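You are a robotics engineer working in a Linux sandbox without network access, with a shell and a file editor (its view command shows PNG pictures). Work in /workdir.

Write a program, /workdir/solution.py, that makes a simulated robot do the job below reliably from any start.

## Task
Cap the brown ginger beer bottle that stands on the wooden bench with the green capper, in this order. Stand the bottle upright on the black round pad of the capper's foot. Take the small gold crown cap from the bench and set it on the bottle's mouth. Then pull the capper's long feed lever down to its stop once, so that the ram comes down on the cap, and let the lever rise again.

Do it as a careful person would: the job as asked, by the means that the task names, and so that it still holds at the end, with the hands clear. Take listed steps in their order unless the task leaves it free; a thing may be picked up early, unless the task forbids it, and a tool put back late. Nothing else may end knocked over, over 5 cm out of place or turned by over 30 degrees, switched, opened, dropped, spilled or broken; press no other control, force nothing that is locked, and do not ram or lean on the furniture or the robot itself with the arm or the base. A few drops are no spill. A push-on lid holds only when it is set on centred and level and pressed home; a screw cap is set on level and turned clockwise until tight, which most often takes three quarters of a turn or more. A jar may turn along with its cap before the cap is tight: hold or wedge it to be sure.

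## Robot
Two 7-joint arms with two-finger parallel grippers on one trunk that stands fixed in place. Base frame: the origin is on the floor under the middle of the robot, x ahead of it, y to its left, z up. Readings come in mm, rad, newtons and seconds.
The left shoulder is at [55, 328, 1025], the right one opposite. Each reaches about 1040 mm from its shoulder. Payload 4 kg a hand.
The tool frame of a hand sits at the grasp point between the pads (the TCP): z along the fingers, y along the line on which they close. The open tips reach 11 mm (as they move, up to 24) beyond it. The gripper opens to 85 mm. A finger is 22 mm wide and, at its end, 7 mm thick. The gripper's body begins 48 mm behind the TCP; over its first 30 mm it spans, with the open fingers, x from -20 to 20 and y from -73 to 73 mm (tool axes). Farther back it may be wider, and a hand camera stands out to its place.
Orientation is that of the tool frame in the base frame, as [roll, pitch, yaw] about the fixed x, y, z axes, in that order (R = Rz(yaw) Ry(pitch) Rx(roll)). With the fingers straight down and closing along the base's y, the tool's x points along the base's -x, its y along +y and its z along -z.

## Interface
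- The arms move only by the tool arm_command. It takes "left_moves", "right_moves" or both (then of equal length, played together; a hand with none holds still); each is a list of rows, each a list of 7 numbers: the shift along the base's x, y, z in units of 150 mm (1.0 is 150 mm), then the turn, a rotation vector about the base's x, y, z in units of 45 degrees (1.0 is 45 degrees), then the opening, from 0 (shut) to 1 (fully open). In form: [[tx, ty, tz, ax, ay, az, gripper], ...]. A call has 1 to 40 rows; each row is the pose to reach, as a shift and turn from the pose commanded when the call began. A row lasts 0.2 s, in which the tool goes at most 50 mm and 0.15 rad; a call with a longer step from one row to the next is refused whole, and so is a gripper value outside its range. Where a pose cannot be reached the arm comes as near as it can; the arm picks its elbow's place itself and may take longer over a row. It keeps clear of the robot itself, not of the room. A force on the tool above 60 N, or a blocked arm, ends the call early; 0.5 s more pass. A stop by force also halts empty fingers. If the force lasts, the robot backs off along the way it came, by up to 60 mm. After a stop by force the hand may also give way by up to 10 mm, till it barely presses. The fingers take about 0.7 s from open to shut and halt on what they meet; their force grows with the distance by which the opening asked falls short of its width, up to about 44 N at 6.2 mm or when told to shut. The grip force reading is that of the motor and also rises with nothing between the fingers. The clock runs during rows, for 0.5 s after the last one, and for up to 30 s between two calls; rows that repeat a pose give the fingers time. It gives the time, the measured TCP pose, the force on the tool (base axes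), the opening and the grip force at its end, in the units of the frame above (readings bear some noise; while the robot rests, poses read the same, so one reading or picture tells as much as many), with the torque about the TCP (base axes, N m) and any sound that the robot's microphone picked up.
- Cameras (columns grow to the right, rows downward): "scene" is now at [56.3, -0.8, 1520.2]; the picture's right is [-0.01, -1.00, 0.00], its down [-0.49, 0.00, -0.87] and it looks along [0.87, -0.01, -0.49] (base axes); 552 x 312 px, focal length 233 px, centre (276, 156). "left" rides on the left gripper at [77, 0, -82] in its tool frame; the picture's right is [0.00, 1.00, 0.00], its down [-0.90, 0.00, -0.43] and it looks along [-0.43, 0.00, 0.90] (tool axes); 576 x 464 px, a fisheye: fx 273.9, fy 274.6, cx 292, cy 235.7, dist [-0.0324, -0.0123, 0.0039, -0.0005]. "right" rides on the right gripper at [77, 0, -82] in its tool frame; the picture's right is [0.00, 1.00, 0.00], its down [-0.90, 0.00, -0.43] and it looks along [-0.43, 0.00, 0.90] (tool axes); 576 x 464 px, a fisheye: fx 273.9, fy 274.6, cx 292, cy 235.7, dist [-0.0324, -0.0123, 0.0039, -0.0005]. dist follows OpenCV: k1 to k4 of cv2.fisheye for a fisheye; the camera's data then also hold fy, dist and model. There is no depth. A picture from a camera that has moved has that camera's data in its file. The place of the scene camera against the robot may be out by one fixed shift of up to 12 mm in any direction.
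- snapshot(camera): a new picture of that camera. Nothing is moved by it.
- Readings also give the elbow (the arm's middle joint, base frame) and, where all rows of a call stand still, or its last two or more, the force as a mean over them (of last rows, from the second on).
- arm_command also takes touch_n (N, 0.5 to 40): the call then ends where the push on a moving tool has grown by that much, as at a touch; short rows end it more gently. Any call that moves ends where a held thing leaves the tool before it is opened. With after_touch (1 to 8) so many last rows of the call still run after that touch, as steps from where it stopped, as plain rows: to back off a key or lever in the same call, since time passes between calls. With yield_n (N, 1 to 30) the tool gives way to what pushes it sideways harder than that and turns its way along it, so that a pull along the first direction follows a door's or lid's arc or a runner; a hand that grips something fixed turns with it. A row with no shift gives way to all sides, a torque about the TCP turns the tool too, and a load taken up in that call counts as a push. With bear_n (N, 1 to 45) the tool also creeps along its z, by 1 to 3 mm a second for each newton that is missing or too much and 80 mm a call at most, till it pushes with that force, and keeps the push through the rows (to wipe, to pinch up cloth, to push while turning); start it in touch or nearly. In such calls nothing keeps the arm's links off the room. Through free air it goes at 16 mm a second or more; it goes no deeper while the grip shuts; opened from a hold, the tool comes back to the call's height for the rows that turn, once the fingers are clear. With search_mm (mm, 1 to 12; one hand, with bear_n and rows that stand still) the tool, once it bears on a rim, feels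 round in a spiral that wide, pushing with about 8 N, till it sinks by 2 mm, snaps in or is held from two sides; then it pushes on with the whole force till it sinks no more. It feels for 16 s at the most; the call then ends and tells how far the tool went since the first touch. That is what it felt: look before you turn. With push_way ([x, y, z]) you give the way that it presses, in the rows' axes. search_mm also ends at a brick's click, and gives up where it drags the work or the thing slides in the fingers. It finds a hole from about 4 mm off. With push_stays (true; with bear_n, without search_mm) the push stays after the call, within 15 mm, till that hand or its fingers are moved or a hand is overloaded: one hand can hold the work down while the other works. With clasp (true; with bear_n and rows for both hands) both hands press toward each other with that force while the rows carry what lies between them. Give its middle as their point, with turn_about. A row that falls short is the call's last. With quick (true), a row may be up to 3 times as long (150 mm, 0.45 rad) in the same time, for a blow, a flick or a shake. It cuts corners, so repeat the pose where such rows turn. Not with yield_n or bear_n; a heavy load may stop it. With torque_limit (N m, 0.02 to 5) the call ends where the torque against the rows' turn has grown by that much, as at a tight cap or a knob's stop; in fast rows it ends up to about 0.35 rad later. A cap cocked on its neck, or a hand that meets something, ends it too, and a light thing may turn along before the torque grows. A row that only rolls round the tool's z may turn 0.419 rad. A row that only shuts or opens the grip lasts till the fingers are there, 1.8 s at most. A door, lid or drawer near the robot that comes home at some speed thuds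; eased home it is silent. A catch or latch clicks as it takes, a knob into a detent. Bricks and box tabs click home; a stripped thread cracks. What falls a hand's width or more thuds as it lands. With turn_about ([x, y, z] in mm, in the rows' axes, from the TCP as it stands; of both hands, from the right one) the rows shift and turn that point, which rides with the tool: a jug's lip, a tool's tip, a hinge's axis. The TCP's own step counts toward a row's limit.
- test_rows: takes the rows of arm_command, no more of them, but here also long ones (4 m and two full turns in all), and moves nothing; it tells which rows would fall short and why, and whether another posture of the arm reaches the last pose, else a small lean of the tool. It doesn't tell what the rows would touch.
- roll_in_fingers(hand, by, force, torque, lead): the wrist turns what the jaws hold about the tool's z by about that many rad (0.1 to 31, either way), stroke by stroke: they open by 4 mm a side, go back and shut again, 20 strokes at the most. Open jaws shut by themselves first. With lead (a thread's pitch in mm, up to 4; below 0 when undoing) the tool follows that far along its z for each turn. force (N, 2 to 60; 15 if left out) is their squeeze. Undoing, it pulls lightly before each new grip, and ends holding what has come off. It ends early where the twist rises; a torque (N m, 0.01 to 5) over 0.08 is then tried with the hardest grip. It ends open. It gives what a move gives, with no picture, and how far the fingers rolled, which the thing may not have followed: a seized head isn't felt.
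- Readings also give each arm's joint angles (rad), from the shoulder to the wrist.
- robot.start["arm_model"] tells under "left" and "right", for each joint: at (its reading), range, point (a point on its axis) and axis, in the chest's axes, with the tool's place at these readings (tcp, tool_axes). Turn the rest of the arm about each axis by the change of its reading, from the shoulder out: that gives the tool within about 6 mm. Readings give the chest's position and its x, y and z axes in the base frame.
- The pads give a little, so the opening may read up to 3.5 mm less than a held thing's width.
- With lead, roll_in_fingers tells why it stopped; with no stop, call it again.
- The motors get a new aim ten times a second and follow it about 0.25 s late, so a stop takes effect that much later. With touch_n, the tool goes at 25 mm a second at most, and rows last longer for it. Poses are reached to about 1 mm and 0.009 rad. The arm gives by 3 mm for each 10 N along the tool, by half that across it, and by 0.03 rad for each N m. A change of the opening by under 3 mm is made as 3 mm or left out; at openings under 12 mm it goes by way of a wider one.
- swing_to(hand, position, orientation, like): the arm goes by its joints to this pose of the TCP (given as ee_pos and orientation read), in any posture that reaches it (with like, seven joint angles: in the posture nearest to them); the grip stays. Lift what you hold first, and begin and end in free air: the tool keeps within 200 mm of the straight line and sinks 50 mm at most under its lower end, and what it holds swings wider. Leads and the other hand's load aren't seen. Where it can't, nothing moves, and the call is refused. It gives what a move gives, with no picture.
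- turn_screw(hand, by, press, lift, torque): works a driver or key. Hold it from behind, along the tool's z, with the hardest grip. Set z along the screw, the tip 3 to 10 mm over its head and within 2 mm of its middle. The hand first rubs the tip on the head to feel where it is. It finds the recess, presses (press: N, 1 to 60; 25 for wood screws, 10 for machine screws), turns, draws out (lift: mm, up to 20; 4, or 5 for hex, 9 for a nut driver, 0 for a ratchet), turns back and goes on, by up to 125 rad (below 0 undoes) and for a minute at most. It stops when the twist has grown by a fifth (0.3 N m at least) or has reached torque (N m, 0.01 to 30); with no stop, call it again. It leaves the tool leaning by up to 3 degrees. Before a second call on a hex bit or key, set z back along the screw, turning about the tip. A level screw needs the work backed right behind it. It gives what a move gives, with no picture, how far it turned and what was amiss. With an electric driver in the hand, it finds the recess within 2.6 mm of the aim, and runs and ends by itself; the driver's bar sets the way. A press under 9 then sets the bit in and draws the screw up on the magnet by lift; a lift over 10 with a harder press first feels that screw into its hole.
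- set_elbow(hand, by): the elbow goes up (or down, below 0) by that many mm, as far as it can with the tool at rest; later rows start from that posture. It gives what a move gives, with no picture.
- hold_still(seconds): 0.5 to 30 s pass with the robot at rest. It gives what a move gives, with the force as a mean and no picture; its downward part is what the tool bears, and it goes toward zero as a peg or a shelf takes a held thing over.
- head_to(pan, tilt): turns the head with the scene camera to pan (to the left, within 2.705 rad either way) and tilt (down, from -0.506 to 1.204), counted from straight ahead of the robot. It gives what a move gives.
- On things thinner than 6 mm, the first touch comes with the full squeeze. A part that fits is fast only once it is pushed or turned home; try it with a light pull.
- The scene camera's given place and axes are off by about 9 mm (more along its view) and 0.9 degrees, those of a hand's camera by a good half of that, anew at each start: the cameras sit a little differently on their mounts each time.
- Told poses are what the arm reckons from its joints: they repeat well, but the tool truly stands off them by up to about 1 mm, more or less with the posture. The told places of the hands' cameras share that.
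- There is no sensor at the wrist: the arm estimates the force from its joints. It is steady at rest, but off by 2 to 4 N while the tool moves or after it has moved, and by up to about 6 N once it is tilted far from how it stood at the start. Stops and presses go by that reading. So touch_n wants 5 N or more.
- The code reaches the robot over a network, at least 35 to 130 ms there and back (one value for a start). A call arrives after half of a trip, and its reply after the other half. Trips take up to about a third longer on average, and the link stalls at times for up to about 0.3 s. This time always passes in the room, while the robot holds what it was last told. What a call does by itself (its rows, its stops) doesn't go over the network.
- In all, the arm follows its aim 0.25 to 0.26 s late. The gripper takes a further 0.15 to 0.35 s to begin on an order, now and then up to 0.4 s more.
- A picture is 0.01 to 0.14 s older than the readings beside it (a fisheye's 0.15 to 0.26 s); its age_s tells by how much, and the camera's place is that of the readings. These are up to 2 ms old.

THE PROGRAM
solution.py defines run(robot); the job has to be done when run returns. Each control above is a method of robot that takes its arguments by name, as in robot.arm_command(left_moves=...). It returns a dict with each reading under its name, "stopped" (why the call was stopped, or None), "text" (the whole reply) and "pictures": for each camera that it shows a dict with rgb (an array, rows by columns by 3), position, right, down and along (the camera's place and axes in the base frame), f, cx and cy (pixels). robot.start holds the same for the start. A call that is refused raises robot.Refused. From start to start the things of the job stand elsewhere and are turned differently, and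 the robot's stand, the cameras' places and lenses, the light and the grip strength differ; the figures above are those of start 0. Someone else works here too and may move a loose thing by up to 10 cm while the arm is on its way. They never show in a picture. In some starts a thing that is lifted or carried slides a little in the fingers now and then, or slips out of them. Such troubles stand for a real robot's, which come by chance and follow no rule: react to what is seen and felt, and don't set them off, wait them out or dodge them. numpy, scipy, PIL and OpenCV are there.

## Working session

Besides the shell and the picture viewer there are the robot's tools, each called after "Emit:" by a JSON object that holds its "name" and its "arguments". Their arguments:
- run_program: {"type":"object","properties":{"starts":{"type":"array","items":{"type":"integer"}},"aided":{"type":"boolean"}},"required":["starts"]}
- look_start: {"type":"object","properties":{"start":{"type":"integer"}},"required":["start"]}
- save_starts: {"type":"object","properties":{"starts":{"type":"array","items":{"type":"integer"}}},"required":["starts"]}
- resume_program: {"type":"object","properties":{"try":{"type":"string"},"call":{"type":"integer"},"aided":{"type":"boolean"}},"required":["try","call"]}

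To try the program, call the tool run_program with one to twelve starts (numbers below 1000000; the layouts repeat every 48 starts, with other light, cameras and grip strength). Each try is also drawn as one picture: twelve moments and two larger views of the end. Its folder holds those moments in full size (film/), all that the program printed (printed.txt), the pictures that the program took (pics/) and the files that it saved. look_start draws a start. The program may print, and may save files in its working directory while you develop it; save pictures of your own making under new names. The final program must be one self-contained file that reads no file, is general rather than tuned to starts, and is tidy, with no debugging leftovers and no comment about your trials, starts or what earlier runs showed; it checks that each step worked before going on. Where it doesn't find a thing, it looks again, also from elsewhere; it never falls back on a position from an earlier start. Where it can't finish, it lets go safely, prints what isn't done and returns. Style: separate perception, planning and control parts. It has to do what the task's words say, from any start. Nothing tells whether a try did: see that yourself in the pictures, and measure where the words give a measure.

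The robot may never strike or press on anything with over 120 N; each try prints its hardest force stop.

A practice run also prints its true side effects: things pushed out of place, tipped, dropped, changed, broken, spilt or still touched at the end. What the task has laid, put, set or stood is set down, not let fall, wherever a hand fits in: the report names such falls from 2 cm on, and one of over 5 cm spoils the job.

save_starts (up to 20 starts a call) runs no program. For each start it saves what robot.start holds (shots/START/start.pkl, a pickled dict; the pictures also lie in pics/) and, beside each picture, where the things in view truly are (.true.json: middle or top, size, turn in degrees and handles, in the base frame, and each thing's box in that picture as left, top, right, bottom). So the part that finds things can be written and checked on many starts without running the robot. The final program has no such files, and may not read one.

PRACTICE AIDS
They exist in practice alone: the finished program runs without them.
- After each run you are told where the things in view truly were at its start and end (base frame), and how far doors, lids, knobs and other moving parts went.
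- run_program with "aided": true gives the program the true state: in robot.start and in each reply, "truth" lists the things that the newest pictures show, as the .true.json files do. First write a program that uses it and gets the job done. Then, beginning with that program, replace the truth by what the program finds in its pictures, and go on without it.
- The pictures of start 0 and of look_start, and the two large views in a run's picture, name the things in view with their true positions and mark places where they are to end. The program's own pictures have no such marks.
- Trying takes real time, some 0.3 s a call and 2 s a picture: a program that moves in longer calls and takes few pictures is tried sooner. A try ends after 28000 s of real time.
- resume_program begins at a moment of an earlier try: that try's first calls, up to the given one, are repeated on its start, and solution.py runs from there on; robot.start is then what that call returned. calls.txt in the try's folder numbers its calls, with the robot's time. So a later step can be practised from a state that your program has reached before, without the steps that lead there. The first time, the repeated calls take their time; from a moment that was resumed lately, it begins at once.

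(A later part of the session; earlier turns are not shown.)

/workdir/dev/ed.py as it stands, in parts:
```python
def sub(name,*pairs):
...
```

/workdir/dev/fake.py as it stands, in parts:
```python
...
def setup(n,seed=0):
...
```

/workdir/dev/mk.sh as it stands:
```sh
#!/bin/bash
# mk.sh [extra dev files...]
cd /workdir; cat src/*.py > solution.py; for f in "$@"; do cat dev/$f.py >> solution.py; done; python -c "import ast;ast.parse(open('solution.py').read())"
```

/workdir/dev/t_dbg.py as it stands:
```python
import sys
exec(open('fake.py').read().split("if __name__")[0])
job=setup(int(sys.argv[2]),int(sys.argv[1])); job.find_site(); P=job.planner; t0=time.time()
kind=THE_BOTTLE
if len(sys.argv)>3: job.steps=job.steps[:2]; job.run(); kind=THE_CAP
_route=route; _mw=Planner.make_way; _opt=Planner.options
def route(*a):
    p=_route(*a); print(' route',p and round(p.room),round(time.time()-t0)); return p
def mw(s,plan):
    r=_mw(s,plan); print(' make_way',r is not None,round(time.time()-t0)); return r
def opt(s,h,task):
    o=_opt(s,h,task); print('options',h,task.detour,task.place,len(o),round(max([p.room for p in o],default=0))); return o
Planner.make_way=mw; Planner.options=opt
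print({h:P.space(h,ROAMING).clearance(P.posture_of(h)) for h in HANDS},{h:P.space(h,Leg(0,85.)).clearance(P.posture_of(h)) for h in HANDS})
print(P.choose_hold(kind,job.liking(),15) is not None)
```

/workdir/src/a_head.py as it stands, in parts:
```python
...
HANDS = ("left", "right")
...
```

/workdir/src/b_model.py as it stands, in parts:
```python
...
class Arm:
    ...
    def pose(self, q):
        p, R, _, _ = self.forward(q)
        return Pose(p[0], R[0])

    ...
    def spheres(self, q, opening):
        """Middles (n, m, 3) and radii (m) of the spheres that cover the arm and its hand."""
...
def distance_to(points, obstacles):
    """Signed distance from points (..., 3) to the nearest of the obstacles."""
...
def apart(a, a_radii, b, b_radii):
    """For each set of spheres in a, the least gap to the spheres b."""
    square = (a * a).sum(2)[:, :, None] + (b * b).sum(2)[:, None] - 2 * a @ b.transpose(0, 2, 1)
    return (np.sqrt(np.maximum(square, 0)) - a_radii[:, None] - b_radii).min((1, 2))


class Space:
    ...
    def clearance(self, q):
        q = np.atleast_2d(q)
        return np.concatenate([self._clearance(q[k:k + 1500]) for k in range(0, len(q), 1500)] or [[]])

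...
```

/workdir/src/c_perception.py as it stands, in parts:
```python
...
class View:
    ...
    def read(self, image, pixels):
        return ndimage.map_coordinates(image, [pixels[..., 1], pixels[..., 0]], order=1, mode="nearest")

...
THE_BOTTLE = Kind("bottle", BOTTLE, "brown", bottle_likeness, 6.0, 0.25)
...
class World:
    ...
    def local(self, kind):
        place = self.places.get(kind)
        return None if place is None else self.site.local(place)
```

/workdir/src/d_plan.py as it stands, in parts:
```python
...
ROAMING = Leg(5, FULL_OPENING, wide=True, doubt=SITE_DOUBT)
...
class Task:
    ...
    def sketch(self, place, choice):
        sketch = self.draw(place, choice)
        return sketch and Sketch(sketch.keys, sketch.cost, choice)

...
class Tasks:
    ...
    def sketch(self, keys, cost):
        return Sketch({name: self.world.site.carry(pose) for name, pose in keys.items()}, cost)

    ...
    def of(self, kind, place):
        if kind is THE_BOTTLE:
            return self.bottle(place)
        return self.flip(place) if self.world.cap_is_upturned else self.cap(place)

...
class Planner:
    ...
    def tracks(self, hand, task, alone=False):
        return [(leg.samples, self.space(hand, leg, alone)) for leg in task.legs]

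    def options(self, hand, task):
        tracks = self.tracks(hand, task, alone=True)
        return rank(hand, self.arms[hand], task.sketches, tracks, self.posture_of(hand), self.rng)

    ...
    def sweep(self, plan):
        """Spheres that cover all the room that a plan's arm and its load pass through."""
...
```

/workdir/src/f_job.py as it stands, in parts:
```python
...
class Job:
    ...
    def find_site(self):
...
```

```bash
cd /workdir/dev; export OMP_NUM_THREADS=1; cat > t_b.py <<'E'
import sys
exec(open('fake.py').read().split("if __name__")[0])
job=setup(28,2); job.find_site(); P=job.planner; S=job.world.site
print('robot in site',S.local([0,0,0]),'shoulders',[S.local(P.arms[h].points[1]) for h in HANDS],'tcp',[S.local(job.driver.pose(h).p) for h in HANDS])
task=P.tasks.of(THE_BOTTLE,job.world.local(THE_BOTTLE))
o=P.options('right',task)
for i in range(3):
    plan=route(P.posture_of('right'),o,P.tracks('right',task,True),P.rng); plan.task=task
    sw=P.sweep(plan); m,r=P.arms['left'].spheres(P.posture_of('left'),85.)
    print(plan.room,np.degrees(plan.sketch.choice[:3]),[round(apart(m[:,k:k+1],r[k:k+1],*sw)[0]) for k in range(14)])
    space,now=P.space('left',ROAMING),P.posture_of('left')
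    goals = np.clip(now + P.rng.normal(0, 1.1, (3000, 7)), space.arm.low + 0.3, space.arm.high - 0.3)
    c=space.clearance(goals); print(np.sort(c)[-5:], (c>35).sum())
E
python -W ignore t_b.py
```

```text
robot in site [-641.  280.    0.] shoulders [array([-370.,  473., 1025.]), array([-828.,   -0., 1025.])] tcp [array([-140.,  253., 1129.]), array([-566., -160., 1286.])]
45.880943298339844 [60.  0. 27.] [86, 99, 130, 118, 87, 71, 84, 73, 75, 80, 82, 97, 23, 37]
[-3. -3. -3. -3. -3.] 0
45.880943298339844 [60.  0. 27.] [86, 99, 130, 118, 87, 71, 84, 73, 75, 80, 82, 97, 23, 37]
[-3. -3. -3. -3. -3.] 0
45.880943298339844 [60.  0. 27.] [86, 99, 130, 118, 87, 71, 84, 73, 75, 80, 82, 97, 23, 37]
[-3. -3. -3. -3. -3.] 0
```

```bash
cd /workdir/dev; export OMP_NUM_THREADS=1; python - <<'E'
import sys; sys.path.insert(0,'/workdir/dev')
from ed import sub
sub('b_model',"room = (distance_to(local, self.far) - radii).min(1)","room = (distance_to(local[:, 1:], self.far) - radii[1:]).min(1)")
sub('d_plan',"HANDY_PLACES = [(-195, 0), (-195, 95), (-110, 135), (-195, -95), (-110, -135), (-205, 190), (-30, 125), (-30, -125)]",
"HANDY_PLACES = [(-195, 0), (-195, 95), (-110, 135), (-195, -95), (-110, -135), (-205, 190), (-30, 125), (-30, -125),\n                (-235, -290)]")
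E
cat ed.py; (timeout 500 python -W ignore t_dbg.py 2 28 2>&1 | head -30) & (timeout 500 python -W ignore t_dbg.py 1 6 c 2>&1 | tail -30); wait
```

```text
def sub(name,*pairs):
    p=f'/workdir/src/{name}.py'; s=open(p).read()
    for a,b in zip(pairs[::2],pairs[1::2]):
        if isinstance(a,tuple):
            i=s.index(a[0]); j=s.index(a[1],i); s=s[:i]+b+s[j:]
        else:
            assert s.count(a)==1,(name,a,s.count(a)); s=s.replace(a,b)
    open(p,'w').write(s)
{'left': array([6.]), 'right': array([55.])} {'left': array([21.]), 'right': array([70.])}
options left None [-179. -410.  905.] 0 0
options right None [-179. -410.  905.] 0 0
False
{'left': array([-16.]), 'right': array([-5.])} {'left': array([24.]), 'right': array([10.])}
options left None [-177.  344.  905.] 67 31
options right None [-177.  344.  905.] 80 46
 route None 5
 route 46 5
 make_way True 7
True
```

```bash
cd /workdir/dev; export OMP_NUM_THREADS=1; python - <<'E'
import sys; sys.path.insert(0,'/workdir/dev')
from ed import sub
sub('d_plan',"(-235, -290)]","(-240, -320)]")
E
timeout 500 python -W ignore t_dbg.py 1 6 c 2>&1 | tail -30
```

```text
{'left': array([6.]), 'right': array([55.])} {'left': array([21.]), 'right': array([70.])}
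options left None [-179. -410.  905.] 0 0
options right None [-179. -410.  905.] 0 0
options left None [-240. -320.  905.] 80 27
options right None [-240. -320.  905.] 53 27
 route 27 7
options left slide [-179. -410.  905.] 28 24
options right slide [-179. -410.  905.] 22 27
 route 24 7
True
```

```bash
cd /workdir; dev/mk.sh spy; cd dev; export OMP_NUM_THREADS=1; (python -W ignore fake.py 0 $(seq 0 2 35) > /tmp/f0a.txt 2>&1 &  python -W ignore fake.py 0 $(seq 1 2 35) > /tmp/f0b.txt 2>&1; wait); cat /tmp/f0a.txt /tmp/f0b.txt | sort -n
```

```text
0 [-128.  -87.] [ -64. -204.] Sr58 Br32 Cr27 Ll50/-90a 11s
1 [-179.  271.] [ -28. -188.] Sr48 Br18 Dslider44 [-110. -135.] Sl14 Cl27a Ll40/-60a 38s
2 [-95. 120.] [-174.  -86.] Sr59 Br44 Cr27 Ll50/-90a 11s
3 [-176.  121.] [-175. -205.] Sr39 Br33 Cr27 Ll52/-75a 12s
4 [-204.  225.] [-240.   78.] Sr61 Br46a Cr27 Ll43/-90a 17s
5 [-174.  105.] [-238.   -3.] Sr40 Br33 Cr27 Ll50/-90a 11s
6 [ 3. 76.] [-233. -385.] Sr101 Br46 Cr27 Ll50/-90a 13s
7 [-195.   83.] [ -95. -210.] Sr41 Br46 Cr27 Ll50/-90a 11s
8 [-128.  220.] [ -62. -235.] Sl33 Bl42 Cl22 Ll36/-75 13s
9 [-123.  171.] [  10. -191.] Sr64 Br24 Cr27 Ll50/-90a 14s
10 [-230.  286.] [-229.   87.] Sl36 Bl27 Cl23 Lr45/-60a 12s
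11 [  1. 243.] [-160. -239.] Sr51 Br31 Dslider50 [-195.  -95.] Cr20 Lr52/-75 34s
12 [-202.  304.] [-160. -268.] Sr52 Br32 Cr18 Lr40/-60 25s
13 [-177.  209.] [-185. -228.] Sr63 Br35 Cr20 Lr40/0 15s
14 [-90. 111.] [-233. -183.] Sl32 Bl36 Cl27a Ll52/-75 13s
15 [-42. 170.] [-103. -176.] Sr60 Br46 Cr27 Ll52/-75a 13s
16 [-215.  255.] [-214. -153.] Sr39 Br46a Cr27 Ll52/-75a 16s
17 [-125.  179.] [-219.    0.] Sr63 Br46a Cr27 Ll44/-90a 16s
18 [-229.   24.] [-145.  -66.] Sr41 Br45 Dslider36 [-110. -135.] Cr27 Ll52/-75a 13s
19 [-185.  211.] [  15. -163.] Sr60 Br31a Cr26 Ll52/-75a 21s
20 [-176.  196.] [-185.   79.] Sr74 Br34 Cr27 Ll50/-90a 10s
21 [ -9. 184.] [-152.   28.] Sr61 Br32 Dslider22 [-195.   95.] Sl14a Cl27 Ll40/-60a 51s
22 [-210.  120.] [-204.    1.] Sl35 Bl33 Cl23 Ll50/-45a 13s
23 [-177.  202.] [-214.  -18.] Sr57 Br46a Cr27 Ll52/-75a 20s
24 [-23. 255.] [ -16. -186.] Sr48 Br15a Cr27! Cr27 Ll50/-90a 107s
25 [-188.  140.] [-113. -253.] Sr44 Br33 Cr24 Ll50/-90a 12s
26 [-102.  141.] [   8. -168.] Sr52 Br46 Cr22 Ll32/-90a 21s
27 [-182.  267.] [-237. -260.] Sr65 Br45 Cr27 Ll49/-75a 14s
28 [-215.  286.] [  6. 110.] Sr55 Br31 Cr27a Ll33/-90a 22s
29 [-65. 157.] [ 25. -67.] Sr61 Br32 Dslider13 [ -30. -125.] Cr27 Ll50/-90a 19s
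30 [-223.   29.] [-204. -103.] Sr46 Br37 Cr27 Ll50/-90a 13s
31 [-178.  164.] [-202. -235.] Sr58 Br46a Cr27 Ll35/-90a 20s
32 [-235.   57.] [-111.   77.] Sr41 Br46 Cr22a Ll50/-90a 17s
33 [-46. 122.] [ -21. -259.] Sl45 Bl46 Dslidel14 [ -30. -125.] Cl27 Ll42/-75 13s
34 [ 16. 108.] [-143. -184.] Sr63 Br45 Cr27 Ll33/-90a 15s
35 [-119.  218.] [-194.   46.] Sr62 Br46a Cr26 Ll52/-75a! Ll45/-90 24s
```

Emit:
{"name": "run_program", "arguments": {"starts": [167,203,193,216,213,221,225,220,204,200], "aided": true}}

```text
start 167: the program ran to its end; ended at 184 s after 91 calls; force stops 0; side effects: none; picture: runs/026_start167/film.png
truly, at the start (base frame, mm): ginger beer bottle middle [383.0, 273.0, 1011.0], turned -42.0 degrees; bottle capper foot top [651.0, 255.0, 923.0], turned -45.0 degrees; crown cap middle [513.0, 91.0, 908.0], turned 66.0 degrees; left ginger beer bottle's neck top [383.0, 273.0, 1111.0], turned -42.0 degrees; bottle capper lever middle [676.0, 234.0, 1378.0], turned to -0.0 degrees (shut 0.0, open 85.0); jam jar middle [399.0, -344.0, 1209.0], turned -159.0 degrees; jam jar middle [470.0, -274.0, 1209.0], turned -179.0 degrees; jam jar middle [327.0, -421.0, 1209.0], turned -143.0 degrees; jam jar middle [469.0, -424.0, 1209.0], turned -118.0 degrees; jam jar middle [538.0, -351.0, 1209.0], turned -85.0 degrees; fruit press plate middle [332.0, 516.0, 1250.0], slid to 0.0 (shut 0.0, open 172.0); fruit press crank middle [298.0, 482.0, 1312.0], turned to 0.0 degrees (shut 0.0, open 360.0); jam jar middle [396.0, -494.0, 1209.0], turned -113.0 degrees; capper ram middle [651.0, 255.0, 1232.0], slid to -0.0 (shut 0.0, open 50.0); strawberry middle [619.0, 506.0, 925.0], turned -133.0 degrees; strawberry middle [616.0,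 537.0, 923.0], turned 137.0 degrees
truly, at the end (base frame, mm): ginger beer bottle middle [651.0, 255.0, 1029.0], turned -90.0 degrees; bottle capper foot top [651.0, 255.0, 923.0], turned -45.0 degrees; crown cap middle [-49497.0, -76650.0, -99997.0], turned 75.0 degrees; left ginger beer bottle's neck top [651.0, 255.0, 1129.0], turned -90.0 degrees; bottle capper lever middle [676.0, 234.0, 1378.0], turned to -0.0 degrees (shut 0.0, open 85.0); capper ram middle [651.0, 255.0, 1232.0], slid to 0.0 (shut 0.0, open 50.0); fruit press crank middle [298.0, 482.0, 1312.0], turned to 0.0 degrees (shut 0.0, open 360.0); fruit press plate middle [332.0, 516.0, 1250.0], slid to 0.0 (shut 0.0, open 172.0); can crusher lever middle [888.0, -34.0, 1346.0], turned to -0.0 degrees (shut 0.0, open 85.0)
truly, parts that move: bottle capper lever turns from 0 (shut) to 85 (open) degrees: -0 at the start, -0 to 54.9 on the way, -0 at the end; fruit press plate slides from 0 (shut) to 172 (open) mm: 0 at the start, 0 to 0 on the way, 0 at the end; fruit press crank turns from 0 (shut) to 360 (open) degrees: 0 at the start, 0 to 0 on the way, 0 at the end; capper ram slides from 0 (shut) to 50 (open) mm: -0 at the start, -0 to 32.3 on the way, 0 at the end; can crusher ram slides from 0 (shut) to 115 (open) mm: -0 at the start, -0 to -0 on the way, -0 at the end; can crusher lever turns from 0 (shut) to 85 (open) degrees: -0 at the start, -0 to -0 on the way, -0 at the end
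Sr43 Br45a [21]w59.3 SLID bottle [-3.   0.3  2.2] tilt 0 SLID bottle [-4.1 -0.3  1.3] tilt 1 [40]stood [ 0.5 -0. ] [0. 0.] Cr27! Cr27! Cr27 Cr27 [51]w31.9 [73]capped (array([  0.,   0., 104.]), 0) Ll34a [87]pulled [-90. -20. 180.] a54.7 6@50.3 6@51.9 10@52.7 11@54.4 18@54.7 25@54.8 32@54.9 
[91] Done: the bottle stands capped on the pad. 
 t=184.3

start 203: the program crashed; ended at 98 s after 70 calls; force stops 0; side effects: none; picture: runs/026_start203/film.png
truly, at the start (base frame, mm): ginger beer bottle middle [462.0, -515.0, 1011.0], turned 55.0 degrees; bottle capper foot top [290.0, -686.0, 923.0], turned -135.0 degrees; crown cap middle [8.0, -742.0, 908.0], turned -71.0 degrees; left ginger beer bottle's neck top [462.0, -515.0, 1111.0], turned 55.0 degrees; bottle capper lever middle [270.0, -712.0, 1378.0], turned to -0.0 degrees (shut 0.0, open 85.0); fruit press plate middle [552.0, -368.0, 1250.0], slid to 0.0 (shut 0.0, open 172.0); fruit press crank middle [517.0, -334.0, 1312.0], turned to 0.0 degrees (shut 0.0, open 360.0); strawberry middle [541.0, -654.0, 925.0], turned 137.0 degrees; berry bowl middle [559.0, -672.0, 926.0], turned 135.0 degrees; strawberry middle [538.0, -690.0, 924.0], turned -135.0 degrees
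truly, at the end (base frame, mm): ginger beer bottle middle [462.0, -515.0, 1011.0], turned 55.0 degrees; bottle capper foot top [290.0, -686.0, 923.0], turned -135.0 degrees; crown cap middle [8.0, -742.0, 908.0], turned -71.0 degrees; bottle capper lever middle [270.0, -712.0, 1378.0], turned to -0.0 degrees (shut 0.0, open 85.0); strawberry middle [541.0, -654.0, 925.0], turned 137.0 degrees; strawberry middle [573.0, -652.0, 923.0], turned 47.0 degrees; berry bowl middle [559.0, -672.0, 926.0], turned 135.0 degrees; strawberry middle [538.0, -690.0, 924.0], turned -135.0 degrees
truly, parts that move: bottle capper lever turns from 0 (shut) to 85 (open) degrees: -0 at the start, -0 to -0 on the way, -0 at the end; fruit press plate slides from 0 (shut) to 172 (open) mm: 0 at the start, 0 to 0 on the way, 0 at the end; fruit press crank turns from 0 (shut) to 360 (open) degrees: 0 at the start, 0 to 0 on the way, 0 at the end; capper ram slides from 0 (shut) to 50 (open) mm: -0 at the start, -0 to -0 on the way, -0 at the end

[10] Could not find the capper yet: it is nowhere in view 
 
[20] Could not find the capper yet: it is nowhere in view 
 
[30] Could not find the capper yet: it is nowhere in view 
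 
[40] Could not find the capper yet: it is nowhere in view 
 
[50] Could not find the capper yet: it is nowhere in view 
 
[60] Could not find the capper yet: it is nowhere in view 
 
[70] Could not find the capper yet: it is nowhere in view 
 
[70] Not done: find the capper; stand the bottle on the pad; set the cap on the bottle; pull the lever; let the lever rise. 
 t=97.4
Traceback (most recent call last):
  File "solution.py", line 2037, in run
    S=getattr(spy,'site',job.world.site); pickle.dump((S.R,S.p,spy.log),open('log.pkl','wb')); pickle.dump((job.world.site.p,job.world.site.R,job.mounts),open('mounts.pkl','wb'))
                                                                                                            ^^^^^^^^^^^^^^^^
AttributeError: 'NoneType' object has no attribute 'p'

start 193: the program ran to its end; ended at 233 s after 110 calls; force stops 0; side effects: none; picture: runs/026_start193/film.png
truly, at the start (base frame, mm): ginger beer bottle middle [411.0, -59.0, 1011.0], turned -173.0 degrees; bottle capper foot top [590.0, -330.0, 923.0], turned -90.0 degrees; left ginger beer bottle's neck top [411.0, -59.0, 1111.0], turned -173.0 degrees; bottle capper lever middle [594.0, -363.0, 1378.0], turned to -0.0 degrees (shut 0.0, open 85.0); gingham jar cover middle [448.0, 367.0, 906.0], its own corners [[531.0, 445.0, 906.0], [374.0, 450.0, 906.0], [366.0, 293.0, 906.0], [524.0, 288.0, 906.0]], 100% lying open; capper ram middle [590.0, -330.0, 1232.0], slid to -0.0 (shut 0.0, open 50.0); fruit press plate middle [550.0, 80.0, 1250.0], slid to 0.0 (shut 0.0, open 172.0); fruit press crank middle [502.0, 80.0, 1312.0], turned to 0.0 degrees (shut 0.0, open 360.0); ice cream maker lid middle [697.0, 470.0, 1073.0], turned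 to -0.0 degrees (shut 0.0, open 100.0); gingham jar cover middle [448.0, 607.0, 905.0], its own corners [[524.0, 692.0, 906.0], [367.0, 683.0, 906.0], [373.0, 526.0, 906.0], [531.0, 535.0, 906.0]], 100% lying open; ice cream paddle middle [700.0, 470.0, 1010.0], turned to -0.0 degrees (shut 0.0, open 360.0); can crusher ram middle [550.0, -670.0, 1166.0], slid to -0.0 (shut 0.0, open 115.0); jam jar middle [88.0, -576.0, 1209.0], turned 136.0 degrees; ice cream maker middle [696.0, 470.0, 986.0], turned -90.0 degrees; food tin middle [86.0, -576.0, 895.0], turned 173.0 degrees
truly, at the end (base frame, mm): ginger beer bottle middle [590.0, -331.0, 1029.0], turned 147.0 degrees; bottle capper foot top [590.0, -330.0, 923.0], turned -90.0 degrees; left ginger beer bottle's neck top [590.0, -331.0, 1129.0], turned 147.0 degrees; bottle capper lever middle [594.0, -363.0, 1378.0], turned to -0.0 degrees (shut 0.0, open 85.0); capper ram middle [590.0, -330.0, 1232.0], slid to 0.0 (shut 0.0, open 50.0); gingham jar cover middle [448.0, 367.0, 906.0], its own corners [[531.0, 445.0, 906.0], [374.0, 450.0, 906.0], [366.0, 293.0, 906.0], [524.0, 288.0, 906.0]], 100% lying open; fruit press plate middle [550.0, 80.0, 1250.0], slid to 0.0 (shut 0.0, open 172.0); fruit press crank middle [502.0, 80.0, 1312.0], turned to 0.0 degrees (shut 0.0, open 360.0); ice cream maker lid middle [697.0, 470.0, 1073.0], turned to -0.0 degrees (shut 0.0, open 100.0); gingham jar cover middle [448.0, 607.0, 905.0], its own corners [[524.0, 692.0, 906.0], [367.0, 683.0, 906.0], [373.0, 526.0, 906.0], [531.0, 535.0, 906.0]], 100% lying open; ice cream paddle middle [700.0, 470.0, 1010.0], turned to -0.0 degrees (shut 0.0, open 360.0); ice cream maker middle [696.0, 470.0, 986.0], turned -90.0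 degrees; strawberry middle [745.0, -130.0, 925.0], turned -178.0 degrees; strawberry middle [768.0, -158.0, 924.0], turned -90.0 degrees; berry bowl middle [770.0, -130.0, 926.0], turned -180.0 degrees; strawberry middle [766.0, -106.0, 923.0], turned 92.0 degrees
truly, parts that move: bottle capper lever turns from 0 (shut) to 85 (open) degrees: -0 at the start, -0 to 54.9 on the way, -0 at the end; capper ram slides from 0 (shut) to 50 (open) mm: -0 at the start, -0 to 32.3 on the way, 0 at the end; fruit press plate slides from 0 (shut) to 172 (open) mm: 0 at the start, 0 to 0 on the way, 0 at the end; fruit press crank turns from 0 (shut) to 360 (open) degrees: 0 at the start, 0 to 0 on the way, 0 at the end; ice cream maker lid turns from 0 (shut) to 100 (open) degrees: -0 at the start, -0 to -0 on the way, -0 at the end; ice cream paddle turns from 0 (shut) to 360 (open) degrees: -0 at the start, -0 to -0 on the way, -0 at the end; can crusher ram slides from 0 (shut) to 115 (open) mm: -0 at the start, -0 to -0 on the way, -0 at the end; can crusher lever turns from 0 (shut) to 85 (open) degrees: -0 at the start, -0 to -0 on the way, -0 at the end
Sr53 Br25 [21]w59.6 [40]stood [0.2 0.4] [-1.  0.] Cr16 Cr20 [52]w34.1 [74]capped (array([  1.,  -1., 104.]), 0) Lr54! Lr52 [96]pulled [-60. -20. 180.] a55.0 7@47.3 6@50.3 7@51.9 7@53.0 10@54.5 23@54.7 33@54.9 Vr83 
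[110] Done: the bottle stands capped on the pad. 
 t=232.8

start 216: the program ran to its end; ended at 176 s after 88 calls; force stops 0; side effects: none; picture: runs/026_start216/film.png
truly, at the start (base frame, mm): ginger beer bottle middle [454.0, 419.0, 1011.0], turned -53.0 degrees; bottle capper foot top [651.0, 255.0, 923.0], turned -45.0 degrees; crown cap middle [771.0, 112.0, 908.0], turned 65.0 degrees; left ginger beer bottle's neck top [454.0, 419.0, 1111.0], turned -53.0 degrees; bottle capper lever middle [676.0, 234.0, 1378.0], turned to -0.0 degrees (shut 0.0, open 85.0); jam jar middle [399.0, -344.0, 1209.0], turned -159.0 degrees; jam jar middle [470.0, -274.0, 1209.0], turned -179.0 degrees; jam jar middle [327.0, -421.0, 1209.0], turned -143.0 degrees; jam jar middle [469.0, -424.0, 1209.0], turned -118.0 degrees; jam jar middle [538.0, -351.0, 1209.0], turned -85.0 degrees; fruit press plate middle [332.0, 516.0, 1250.0], slid to 0.0 (shut 0.0, open 172.0); jam jar middle [396.0, -494.0, 1209.0], turned -113.0 degrees; capper ram middle [651.0, 255.0, 1232.0], slid to -0.0 (shut 0.0, open 50.0); strawberry middle [619.0, 506.0, 925.0], turned -133.0 degrees; strawberry middle [616.0, 537.0, 923.0], turned 137.0 degrees; berry bowl middle [636.0, 523.0, 926.0], turned -135.0 degrees
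truly, at the end (base frame, mm): ginger beer bottle middle [651.0, 255.0, 1029.0], turned -112.0 degrees; bottle capper foot top [651.0, 255.0, 923.0], turned -45.0 degrees; crown cap middle [-49497.0, -76650.0, -99997.0], turned 75.0 degrees; left ginger beer bottle's neck top [651.0, 255.0, 1129.0], turned -112.0 degrees; bottle capper lever middle [676.0, 234.0, 1378.0], turned to -0.0 degrees (shut 0.0, open 85.0); capper ram middle [651.0, 255.0, 1232.0], slid to 0.0 (shut 0.0, open 50.0); food tin middle [468.0, -276.0, 895.0], turned -142.0 degrees; jam jar middle [470.0, -274.0, 1209.0], turned -179.0 degrees; food tin middle [396.0, -347.0, 895.0], turned -180.0 degrees; food tin middle [542.0, -350.0, 895.0], turned -168.0 degrees; jam jar middle [399.0, -344.0, 1209.0], turned -159.0 degrees; jam jar middle [538.0, -351.0, 1209.0], turned -85.0 degrees; fruit press crank middle [298.0, 482.0, 1312.0], turned to 0.0 degrees (shut 0.0, open 360.0); can crusher ram middle [863.0, -14.0, 1166.0], slid to -0.0 (shut 0.0, open 115.0); fruit press plate middle [332.0, 516.0, 1250.0], slid to 0.0 (shut 0.0, open 172.0); food tin middle [468.0, -421.0, 895.0], turned -108.0 degrees
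truly, parts that move: bottle capper lever turns from 0 (shut) to 85 (open) degrees: -0 at the start, -0 to 54.8 on the way, -0 at the end; fruit press plate slides from 0 (shut) to 172 (open) mm: 0 at the start, 0 to 0 on the way, 0 at the end; capper ram slides from 0 (shut) to 50 (open) mm: -0 at the start, -0 to 32.2 on the way, 0 at the end; can crusher ram slides from 0 (shut) to 115 (open) mm: -0 at the start, -0 to -0 on the way, -0 at the end; fruit press crank turns from 0 (shut) to 360 (open) degrees: 0 at the start, 0 to 0 on the way, 0 at the end; can crusher lever turns from 0 (shut) to 85 (open) degrees: -0 at the start, -0 to -0 on the way, -0 at the end
Sr65 Br15a [18]w59.2 [36]stood [ 1.  -0.4] [0. 0.] Cr25 Cr27 [48]w34.0 [70]capped (array([  1.,   1., 104.]), 0) Ll34a [84]pulled [-90. -20. 180.] a55.0 7@50.2 6@51.7 10@52.6 7@54.4 16@54.6 21@54.7 31@54.8 
[88] Done: the bottle stands capped on the pad. 
 t=176.4

start 213: the program ran to its end; ended at 208 s after 100 calls; force stops 0; side effects: none; picture: runs/026_start213/film.png
truly, at the start (base frame, mm): ginger beer bottle middle [581.0, -146.0, 1011.0], turned 83.0 degrees; bottle capper foot top [590.0, -330.0, 923.0], turned -90.0 degrees; crown cap middle [438.0, -302.0, 908.0], turned 153.0 degrees; left ginger beer bottle's neck top [581.0, -146.0, 1111.0], turned 83.0 degrees; bottle capper lever middle [594.0, -363.0, 1378.0], turned to -0.0 degrees (shut 0.0, open 85.0); gingham jar cover middle [448.0, 367.0, 906.0], its own corners [[531.0, 445.0, 906.0], [374.0, 450.0, 906.0], [366.0, 293.0, 906.0], [524.0, 288.0, 906.0]], 100% lying open; capper ram middle [590.0, -330.0, 1232.0], slid to -0.0 (shut 0.0, open 50.0); fruit press plate middle [550.0, 80.0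, 1250.0], slid to 0.0 (shut 0.0, open 172.0); fruit press crank middle [502.0, 80.0, 1312.0], turned to 0.0 degrees (shut 0.0, open 360.0); ice cream maker lid middle [697.0, 470.0, 1073.0], turned to -0.0 degrees (shut 0.0, open 100.0); gingham jar cover middle [448.0, 607.0, 905.0], its own corners [[524.0, 692.0, 906.0], [367.0, 683.0, 906.0], [373.0, 526.0, 906.0], [531.0, 535.0, 906.0]], 100% lying open; ice cream paddle middle [700.0, 470.0, 1010.0], turned to -0.0 degrees (shut 0.0, open 360.0); can crusher ram middle [550.0, -670.0, 1166.0], slid to -0.0 (shut 0.0, open 115.0); ice cream maker middle [696.0, 470.0, 986.0], turned -90.0 degrees; food tin middle [86.0, -576.0, 895.0], turned 173.0 degrees
truly, at the end (base frame, mm): ginger beer bottle middle [590.0, -330.0, 1029.0], turned 64.0 degrees; bottle capper foot top [590.0, -330.0, 923.0], turned -90.0 degrees; crown cap middle [-89250.0, -19250.0, -99997.0], turned 175.0 degrees; left ginger beer bottle's neck top [590.0, -330.0, 1129.0], turned 64.0 degrees; bottle capper lever middle [594.0, -363.0, 1378.0], turned to -0.0 degrees (shut 0.0, open 85.0); gingham jar cover middle [448.0, 367.0, 906.0], its own corners [[531.0, 445.0, 906.0], [374.0, 450.0, 906.0], [366.0, 293.0, 906.0], [524.0, 288.0, 906.0]], 100% lying open; capper ram middle [590.0, -330.0, 1232.0], slid to 0.0 (shut 0.0, open 50.0); pickle jar middle [783.0, -282.0, 1549.0], turned -129.0 degrees; hops jar clip middle [743.0, -164.0, 1591.0], turned to -0.0 degrees (shut 0.0, open 80.0); pickle jar middle [782.0, -383.0, 1549.0], turned -50.0 degrees; storage jar middle [795.0, -166.0, 1562.0], turned -92.0 degrees; pickle jar middle [779.0, -486.0, 1549.0], turned -66.0 degrees; hops jar lid middle [795.0, -166.0, 1634.0],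 turned to -0.0 degrees (shut 0.0, open 125.0); fruit press plate middle [550.0, 80.0, 1250.0], slid to 0.0 (shut 0.0, open 172.0); fruit press crank middle [502.0, 80.0, 1312.0], turned to 0.0 degrees (shut 0.0, open 360.0); gingham jar cover middle [448.0, 607.0, 905.0], its own corners [[524.0, 692.0, 906.0], [367.0, 683.0, 906.0], [373.0, 526.0, 906.0], [531.0, 535.0, 906.0]], 100% lying open
truly, parts that move: bottle capper lever turns from 0 (shut) to 85 (open) degrees: -0 at the start, -0 to 54.9 on the way, -0 at the end; capper ram slides from 0 (shut) to 50 (open) mm: -0 at the start, -0 to 32.3 on the way, 0 at the end; fruit press plate slides from 0 (shut) to 172 (open) mm: 0 at the start, 0 to 0 on the way, 0 at the end; fruit press crank turns from 0 (shut) to 360 (open) degrees: 0 at the start, 0 to 0 on the way, 0 at the end; ice cream maker lid turns from 0 (shut) to 100 (open) degrees: -0 at the start, -0 to -0 on the way, -0 at the end; ice cream paddle turns from 0 (shut) to 360 (open) degrees: -0 at the start, -0 to -0 on the way, -0 at the end; can crusher ram slides from 0 (shut) to 115 (open) mm: -0 at the start, -0 to -0 on the way, -0 at the end; can crusher lever turns from 0 (shut) to 85 (open) degrees: -0 at the start, -0 to -0 on the way, -0 at the end
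Sr46 Br32 [21]w58.9 [39]stood [ 1.2 -0.5] [0. 0.] Dslider15 Cr23 MOVED[56] cap [-152.   28.  908.] -> [-193.   89.  908.] tilt 0 hand 150 [58]w31.9 [80]capped (array([  2.,  -1., 104.]), 0) Lr52 [96]pulled [-60. -20. 180.] a54.9 8@47.4 7@50.4 8@51.9 6@53.4 14@54.5 24@54.7 33@54.9 
[100] Done: the bottle stands capped on the pad. 
 t=207.7

start 221: the program ran to its end; ended at 212 s after 104 calls; force stops 0; side effects: none; picture: runs/026_start221/film.png
truly, at the start (base frame, mm): ginger beer bottle middle [494.0, 320.0, 1011.0], turned -113.0 degrees; bottle capper foot top [651.0, 255.0, 923.0], turned -45.0 degrees; crown cap middle [716.0, 225.0, 908.0], turned 79.0 degrees; left ginger beer bottle's neck top [494.0, 320.0, 1111.0], turned -113.0 degrees; bottle capper lever middle [676.0, 234.0, 1378.0], turned to -0.0 degrees (shut 0.0, open 85.0); jam jar middle [399.0, -344.0, 1209.0], turned -159.0 degrees; jam jar middle [470.0, -274.0, 1209.0], turned -179.0 degrees; jam jar middle [327.0, -421.0, 1209.0], turned -143.0 degrees; jam jar middle [469.0, -424.0, 1209.0], turned -118.0 degrees; jam jar middle [538.0, -351.0, 1209.0], turned -85.0 degrees; fruit press plate middle [332.0, 516.0, 1250.0], slid to 0.0 (shut 0.0, open 172.0); jam jar middle [396.0, -494.0, 1209.0], turned -113.0 degrees; capper ram middle [651.0, 255.0, 1232.0], slid to -0.0 (shut 0.0, open 50.0); strawberry middle [619.0, 506.0, 925.0], turned -133.0 degrees; berry bowl middle [636.0, 523.0, 926.0], turned -135.0 degrees; strawberry middle [655.0, 502.0, 924.0], turned -45.0 degrees
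truly, at the end (base frame, mm): ginger beer bottle middle [651.0, 254.0, 1029.0], turned -138.0 degrees; bottle capper foot top [651.0, 255.0, 923.0], turned -45.0 degrees; crown cap middle [-49497.0, -76650.0, -99996.0], turned 108.0 degrees; left ginger beer bottle's neck top [651.0, 254.0, 1129.0], turned -138.0 degrees; bottle capper lever middle [676.0, 234.0, 1378.0], turned to -0.0 degrees (shut 0.0, open 85.0); pickle jar middle [753.0, 425.0, 1549.0], turned -84.0 degrees; hops jar clip middle [641.0, 480.0, 1591.0], turned to -0.0 degrees (shut 0.0, open 80.0); pickle jar middle [823.0, 353.0, 1549.0], turned -5.0 degrees; capper ram middle [651.0, 255.0, 1232.0], slid to 0.0 (shut 0.0, open 50.0); storage jar middle [680.0, 515.0, 1562.0], turned -47.0 degrees; hops jar lid middle [680.0, 515.0, 1634.0], turned to -0.0 degrees (shut 0.0, open 125.0); pickle jar middle [894.0, 278.0, 1549.0], turned -21.0 degrees; yeast jar clip middle [549.0, 575.0, 1591.0], turned to -0.0 degrees (shut 0.0, open 80.0); storage jar middle [589.0, 608.0, 1562.0], turned -50.0 degrees; yeast jar lid middle [589.0, 608.0, 1634.0], turned to -0.0 degrees (shut 0.0, open 125.0); fruit press crank middle [298.0, 482.0, 1312.0], turned to 0.0 degrees (shut 0.0, open 360.0)
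truly, parts that move: bottle capper lever turns from 0 (shut) to 85 (open) degrees: -0 at the start, -0 to 54.8 on the way, -0 at the end; fruit press plate slides from 0 (shut) to 172 (open) mm: 0 at the start, 0 to 0 on the way, 0 at the end; capper ram slides from 0 (shut) to 50 (open) mm: -0 at the start, -0 to 32.2 on the way, 0 at the end; can crusher ram slides from 0 (shut) to 115 (open) mm: -0 at the start, -0 to -0 on the way, -0 at the end; fruit press crank turns from 0 (shut) to 360 (open) degrees: 0 at the start, 0 to 0 on the way, 0 at the end; can crusher lever turns from 0 (shut) to 85 (open) degrees: -0 at the start, -0 to -0 on the way, -0 at the end; hops jar clip turns from 0 (shut) to 80 (open) degrees: -0 at the start, -0 to -0 on the way, -0 at the end; hops jar lid turns from 0 (shut) to 125 (open) degrees: -0 at the start, -0 to -0 on the way, -0 at the end
Sr62 Br38! Br33 [17]w59.3 [35]stood [0.8 0.2] [-0.7 -0.7] Dslider15 Cr24 MOVED[57] cap [ 25. -67. 908.] -> [ -23. -118.  908.] tilt 0 hand 132 [59]w33.6 [81]capped (array([  1.,   1., 104.]), 0) Ll52a! Ll41 [100]pulled [-90. -20. 180.] a54.7 6@50.3 6@51.8 11@52.7 8@54.4 15@54.6 20@54.7 29@54.8 
[104] Done: the bottle stands capped on the pad. 
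 t=211.6

start 225: the program ran to its end; ended at 176 s after 95 calls; force stops 0; side effects: none; picture: runs/026_start225/film.png
truly, at the start (base frame, mm): ginger beer bottle middle [602.0, 379.0, 1011.0], turned -145.0 degrees; bottle capper foot top [721.0, 325.0, 923.0], turned -45.0 degrees; crown cap middle [889.0, 127.0, 908.0], turned -23.0 degrees; left ginger beer bottle's neck top [602.0, 379.0, 1111.0], turned -145.0 degrees; bottle capper lever middle [747.0, 305.0, 1378.0], turned to -0.0 degrees (shut 0.0, open 85.0); jam jar middle [398.0, -350.0, 1209.0], turned -143.0 degrees; jam jar middle [469.0, -274.0, 1209.0], turned -159.0 degrees; jam jar middle [321.0, -421.0, 1209.0], turned -179.0 degrees; jam jar middle [541.0, -204.0, 1209.0], turned -179.0 degrees; jam jar middle [467.0, -423.0, 1209.0], turned -113.0 degrees; jam jar middle [539.0, -353.0, 1209.0], turned -118.0 degrees; jam jar middle [395.0, -495.0, 1209.0], turned -131.0 degrees; jam jar middle [609.0, -280.0, 1209.0], turned -85.0 degrees; jam jar middle [253.0, -491.0, 1209.0], turned -161.0 degrees; fruit press crank middle [369.0, 553.0, 1312.0], turned to 0.0 degrees (shut 0.0, open 360.0); storage jar middle [455.0, -320.0, 1550.0], turned -133.0 degrees
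truly, at the end (base frame, mm): ginger beer bottle middle [720.0, 323.0, 1029.0], turned -161.0 degrees; bottle capper foot top [721.0, 325.0, 923.0], turned -45.0 degrees; crown cap middle [-49427.0, -76580.0, -99996.0], turned 15.0 degrees; left ginger beer bottle's neck top [720.0, 323.0, 1129.0], turned -161.0 degrees; bottle capper lever middle [747.0, 305.0, 1378.0], turned to -0.0 degrees (shut 0.0, open 85.0); jam jar middle [398.0, -350.0, 1209.0], turned -143.0 degrees; jam jar middle [469.0, -274.0, 1209.0], turned -159.0 degrees; jam jar middle [321.0, -421.0, 1209.0], turned -179.0 degrees; jam jar middle [541.0, -204.0, 1209.0], turned -179.0 degrees; jam jar middle [467.0, -423.0, 1209.0], turned -113.0 degrees; jam jar middle [539.0, -353.0, 1209.0], turned -118.0 degrees; pickle jar middle [823.0, 496.0, 1549.0], turned -84.0 degrees; capper ram middle [721.0, 325.0, 1232.0], slid to 0.0 (shut 0.0, open 50.0); jam jar middle [395.0, -495.0, 1209.0], turned -131.0 degrees; jam jar middle [609.0, -280.0, 1209.0], turned -85.0 degrees; pickle jar middle [894.0, 424.0, 1549.0], turned -5.0 degrees
truly, parts that move: bottle capper lever turns from 0 (shut) to 85 (open) degrees: -0 at the start, -0 to 54.9 on the way, -0 at the end; fruit press crank turns from 0 (shut) to 360 (open) degrees: 0 at the start, 0 to 0 on the way, 0 at the end; capper ram slides from 0 (shut) to 50 (open) mm: -0 at the start, -0 to 32.3 on the way, 0 at the end; fruit press plate slides from 0 (shut) to 172 (open) mm: 0 at the start, 0 to 0 on the way, 0 at the end; can crusher ram slides from 0 (shut) to 115 (open) mm: -0 at the start, -0 to -0 on the way, -0 at the end; can crusher lever turns from 0 (shut) to 85 (open) degrees: -0 at the start, -0 to -0 on the way, -0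 at the end
Sl50 Bl34 [15]w59.3 [33]stood [-0.6 -0.2] [-2.1 -0.7] Dslidel24 Cl27 MOVED[49] cap [ -21. -259.  908.] -> [ -25. -185.  908.] tilt 0 hand 172 Cl27 [53]w32.0 SLID cap [-2.2  1.   0.7] tilt 16 [75]capped (array([  1.,   1., 104.]), 0) Ll43 [91]pulled [-75. -20. 180.] a54.7 10@52.0 13@52.7 12@54.4 16@54.6 22@54.7 29@54.8 36@54.9 
[95] Done: the bottle stands capped on the pad. 
 t=175.5

start 220: the program ran to its end; ended at 184 s after 90 calls; force stops 0; side effects: none; picture: runs/026_start220/film.png
truly, at the start (base frame, mm): ginger beer bottle middle [297.0, 305.0, 1011.0], turned 60.0 degrees; bottle capper foot top [651.0, 255.0, 923.0], turned -45.0 degrees; crown cap middle [578.0, 337.0, 908.0], turned 114.0 degrees; left ginger beer bottle's neck top [297.0, 305.0, 1111.0], turned 60.0 degrees; bottle capper lever middle [676.0, 234.0, 1378.0], turned to -0.0 degrees (shut 0.0, open 85.0); jam jar middle [399.0, -344.0, 1209.0], turned -159.0 degrees; jam jar middle [470.0, -274.0, 1209.0], turned -179.0 degrees; jam jar middle [327.0, -421.0, 1209.0], turned -143.0 degrees; jam jar middle [469.0, -424.0, 1209.0], turned -118.0 degrees; jam jar middle [538.0, -351.0, 1209.0], turned -85.0 degrees; fruit press plate middle [332.0, 516.0, 1250.0], slid to 0.0 (shut 0.0, open 172.0); fruit press crank middle [298.0, 482.0, 1312.0], turned to 0.0 degrees (shut 0.0, open 360.0); jam jar middle [396.0, -494.0, 1209.0], turned -113.0 degrees; capper ram middle [651.0, 255.0, 1232.0], slid to -0.0 (shut 0.0, open 50.0); strawberry middle [619.0, 506.0, 925.0], turned -133.0 degrees; strawberry middle [616.0, 537.0, 923.0], turned 137.0 degrees
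truly, at the end (base frame, mm): ginger beer bottle middle [652.0, 255.0, 1029.0], turned 35.0 degrees; bottle capper foot top [651.0, 255.0, 923.0], turned -45.0 degrees; crown cap middle [-49497.0, -76650.0, -99996.0], turned 114.0 degrees; left ginger beer bottle's neck top [652.0, 255.0, 1129.0], turned 35.0 degrees; bottle capper lever middle [676.0, 234.0, 1378.0], turned to -0.0 degrees (shut 0.0, open 85.0); capper ram middle [651.0, 255.0, 1232.0], slid to 0.0 (shut 0.0, open 50.0); fruit press crank middle [298.0, 482.0, 1312.0], turned to 0.0 degrees (shut 0.0, open 360.0); fruit press plate middle [332.0, 516.0, 1250.0], slid to 0.0 (shut 0.0, open 172.0); can crusher lever middle [888.0, -34.0, 1346.0], turned to -0.0 degrees (shut 0.0, open 85.0)
truly, parts that move: bottle capper lever turns from 0 (shut) to 85 (open) degrees: -0 at the start, -0 to 54.9 on the way, -0 at the end; fruit press plate slides from 0 (shut) to 172 (open) mm: 0 at the start, 0 to 0 on the way, 0 at the end; fruit press crank turns from 0 (shut) to 360 (open) degrees: 0 at the start, 0 to 0 on the way, 0 at the end; capper ram slides from 0 (shut) to 50 (open) mm: -0 at the start, -0 to 32.3 on the way, 0 at the end; can crusher ram slides from 0 (shut) to 115 (open) mm: -0 at the start, -0 to -0 on the way, -0 at the end; can crusher lever turns from 0 (shut) to 85 (open) degrees: -0 at the start, -0 to -0 on the way, -0 at the end
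Sr59 Br30 [16]w59.2 [35]stood [ 0.3 -0.9] [ 0.7 -0.7] Cr27 Cr27 [48]w34.0 [70]capped (array([  1.,   2., 104.]), 0) Ll52a [86]pulled [-75. -20. 180.] a54.8 6@51.5 8@52.6 8@54.4 12@54.6 17@54.7 22@54.8 29@54.9 
[90] Done: the bottle stands capped on the pad. 
 t=184.0

start 204: the program ran to its end; ended at 286 s after 123 calls; force stops 0; side effects: none; picture: runs/026_start204/film.png
truly, at the start (base frame, mm): ginger beer bottle middle [438.0, 24.0, 1011.0], turned -72.0 degrees; bottle capper foot top [640.0, -280.0, 923.0], turned -90.0 degrees; crown cap middle [480.0, -548.0, 908.0], turned 9.0 degrees; left ginger beer bottle's neck top [438.0, 24.0, 1111.0], turned -72.0 degrees; bottle capper lever middle [644.0, -313.0, 1378.0], turned to -0.0 degrees (shut 0.0, open 85.0); gingham jar cover middle [498.0, 417.0, 906.0], its own corners [[581.0, 495.0, 906.0], [424.0, 500.0, 906.0], [416.0, 343.0, 906.0], [574.0, 338.0, 906.0]], 100% lying open; capper ram middle [640.0, -280.0, 1232.0], slid to -0.0 (shut 0.0, open 50.0); fruit press crank middle [552.0, 130.0, 1312.0], turned to 0.0 degrees (shut 0.0, open 360.0); fruit press plate middle [600.0, 130.0, 1250.0], slid to 0.0 (shut 0.0, open 172.0); can crusher ram middle [600.0, -620.0, 1166.0], slid to -0.0 (shut 0.0, open 115.0); food tin middle [136.0, -526.0, 895.0], turned 173.0 degrees; jam jar middle [132.0, -629.0, 1209.0], turned -130.0 degrees; jam jar middle [38.0, -525.0, 1209.0], turned 156.0 degrees; gingham jar cover middle [498.0, 657.0, 905.0], its own corners [[574.0, 742.0, 906.0], [417.0, 733.0, 906.0], [423.0, 576.0, 906.0], [581.0, 585.0, 906.0]], 100% lying open; ice cream maker lid middle [747.0, 520.0, 1073.0], turned to -0.0 degrees (shut 0.0, open 100.0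); food tin middle [136.0, -631.0, 895.0], turned 147.0 degrees
truly, at the end (base frame, mm): ginger beer bottle middle [640.0, -280.0, 1029.0], turned -151.0 degrees; bottle capper foot top [640.0, -280.0, 923.0], turned -90.0 degrees; left ginger beer bottle's neck top [640.0, -280.0, 1129.0], turned -151.0 degrees; bottle capper lever middle [644.0, -313.0, 1378.0], turned to -0.0 degrees (shut 0.0, open 85.0); capper ram middle [640.0, -280.0, 1232.0], slid to 0.0 (shut 0.0, open 50.0); fruit press crank middle [552.0, 130.0, 1312.0], turned to 0.0 degrees (shut 0.0, open 360.0); fruit press plate middle [600.0, 130.0, 1250.0], slid to 0.0 (shut 0.0, open 172.0); can crusher lever middle [604.0, -653.0, 1346.0], turned to -0.0 degrees (shut 0.0, open 85.0); gingham jar cover middle [498.0, 417.0, 906.0], its own corners [[581.0, 495.0, 906.0], [424.0, 500.0, 906.0], [416.0, 343.0, 906.0], [574.0, 338.0, 906.0]], 100% lying open
truly, parts that move: bottle capper lever turns from 0 (shut) to 85 (open) degrees: -0 at the start, -0 to 54.8 on the way, -0 at the end; capper ram slides from 0 (shut) to 50 (open) mm: -0 at the start, -0 to 32.2 on the way, 0 at the end; fruit press crank turns from 0 (shut) to 360 (open) degrees: 0 at the start, 0 to 0 on the way, 0 at the end; fruit press plate slides from 0 (shut) to 172 (open) mm: 0 at the start, 0 to 0 on the way, 0 at the end; can crusher ram slides from 0 (shut) to 115 (open) mm: -0 at the start, -0 to -0 on the way, -0 at the end; ice cream maker lid turns from 0 (shut) to 100 (open) degrees: -0 at the start, -0 to -0 on the way, -0 at the end; can crusher lever turns from 0 (shut) to 85 (open) degrees: -0 at the start, -0 to -0 on the way, -0 at the end; ice cream maker switch turns from -9 (shut) to 9 (open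) degrees: -9 at the start, -9 to -9 on the way, -9 at the end
Sr52 Br22 [22]w59.6 SLID bottle [-24.9   0.1  11.5] tilt 0 
[27] Could not stand the bottle on the pad yet: the bottle has slipped in the fingers 
 Br22 [36]w59.2 SLID bottle [-26.7   0.3  12.8] tilt 0 
[41] Could not stand the bottle on the pad yet: the bottle has slipped in the fingers 
 Br22 [50]w59.2 SLID bottle [-10.5   0.8   4.4] tilt 1 [69]stood [0.3 0.2] [0. 0.] Cr8 Cr23 [80]w32.4 [102]capped (array([  1.,  -1., 104.]), 0) Ll40a [119]pulled [-60.   0. 180.] a54.8 5@51.6 10@52.6 7@54.4 12@54.5 19@54.7 27@54.7 30@54.8 
[123] Done: the bottle stands capped on the pad. 
 t=286.0

start 200: the program ran to its end; ended at 196 s after 103 calls; force stops 0; side effects: none; picture: runs/026_start200/film.png
truly, at the start (base frame, mm): ginger beer bottle middle [440.0, 355.0, 1011.0], turned -30.0 degrees; bottle capper foot top [686.0, 290.0, 923.0], turned -45.0 degrees; crown cap middle [808.0, 80.0, 908.0], turned 99.0 degrees; left ginger beer bottle's neck top [440.0, 355.0, 1111.0], turned -30.0 degrees; bottle capper lever middle [712.0, 270.0, 1378.0], turned to -0.0 degrees (shut 0.0, open 85.0); jam jar middle [434.0, -309.0, 1209.0], turned -159.0 degrees; jam jar middle [362.0, -385.0, 1209.0], turned -143.0 degrees; jam jar middle [505.0, -239.0, 1209.0], turned -179.0 degrees; jam jar middle [504.0, -389.0, 1209.0], turned -118.0 degrees; jam jar middle [431.0, -458.0, 1209.0], turned -113.0 degrees; jam jar middle [286.0, -457.0, 1209.0], turned -179.0 degrees; jam jar middle [574.0, -316.0, 1209.0], turned -85.0 degrees; fruit press plate middle [368.0, 552.0, 1250.0], slid to 0.0 (shut 0.0, open 172.0); fruit press crank middle [334.0, 517.0, 1312.0], turned to 0.0 degrees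 (shut 0.0, open 360.0); jam jar middle [359.0, -531.0, 1209.0], turned -131.0 degrees; storage jar middle [506.0, -261.0, 1550.0], turned -139.0 degrees
truly, at the end (base frame, mm): ginger beer bottle middle [685.0, 290.0, 1029.0], turned -70.0 degrees; bottle capper foot top [686.0, 290.0, 923.0], turned -45.0 degrees; crown cap middle [-49462.0, -76615.0, -99997.0], turned 135.0 degrees; left ginger beer bottle's neck top [685.0, 290.0, 1129.0], turned -70.0 degrees; bottle capper lever middle [712.0, 270.0, 1378.0], turned to -0.0 degrees (shut 0.0, open 85.0); jam jar middle [434.0, -309.0, 1209.0], turned -159.0 degrees; jam jar middle [362.0, -385.0, 1209.0], turned -143.0 degrees; jam jar middle [505.0, -239.0, 1209.0], turned -179.0 degrees; jam jar middle [504.0, -389.0, 1209.0], turned -118.0 degrees; jam jar middle [431.0, -458.0, 1209.0], turned -113.0 degrees; jam jar middle [286.0, -457.0, 1209.0], turned -179.0 degrees; jam jar middle [574.0, -316.0, 1209.0], turned -85.0 degrees; pickle jar middle [788.0, 460.0, 1549.0], turned -84.0 degrees; capper ram middle [686.0, 290.0, 1232.0], slid to 0.0 (shut 0.0, open 50.0); pickle jar middle [859.0, 388.0, 1549.0], turned -5.0 degrees; jam jar middle [359.0, -531.0, 1209.0], turned -131.0 degrees
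truly, parts that move: bottle capper lever turns from 0 (shut) to 85 (open) degrees: -0 at the start, -0 to 54.8 on the way, -0 at the end; fruit press plate slides from 0 (shut) to 172 (open) mm: 0 at the start, 0 to 0 on the way, 0 at the end; fruit press crank turns from 0 (shut) to 360 (open) degrees: 0 at the start, 0 to 0 on the way, 0 at the end; capper ram slides from 0 (shut) to 50 (open) mm: -0 at the start, -0 to 32.2 on the way, 0 at the end; can crusher ram slides from 0 (shut) to 115 (open) mm: -0 at the start, -0 to -0 on the way, -0 at the end; can crusher lever turns from 0 (shut) to 85 (open) degrees: -0 at the start, -0 to -0 on the way, -0 at the end
Sl32 Bl33 [16]w59.2 SLID bottle [-14.4   0.2   4.5] tilt 3 
[26] Could not stand the bottle on the pad yet: the bottle has slipped in the fingers 
 Bl41 [35]w59.2 [53]stood [0.2 0.8] [-1.4  1.4] Cl24 [59]w32.4 SLID cap [-2.8 -0.1  2.3] tilt 15 [81]capped (array([  1.,   1., 104.]), 0) Ll52 [99]pulled [-75. -20. 180.] a54.9 9@51.8 9@52.6 8@54.4 12@54.5 18@54.6 25@54.7 30@54.8 
[103] Done: the bottle stands capped on the pad. 
 t=196.4
```

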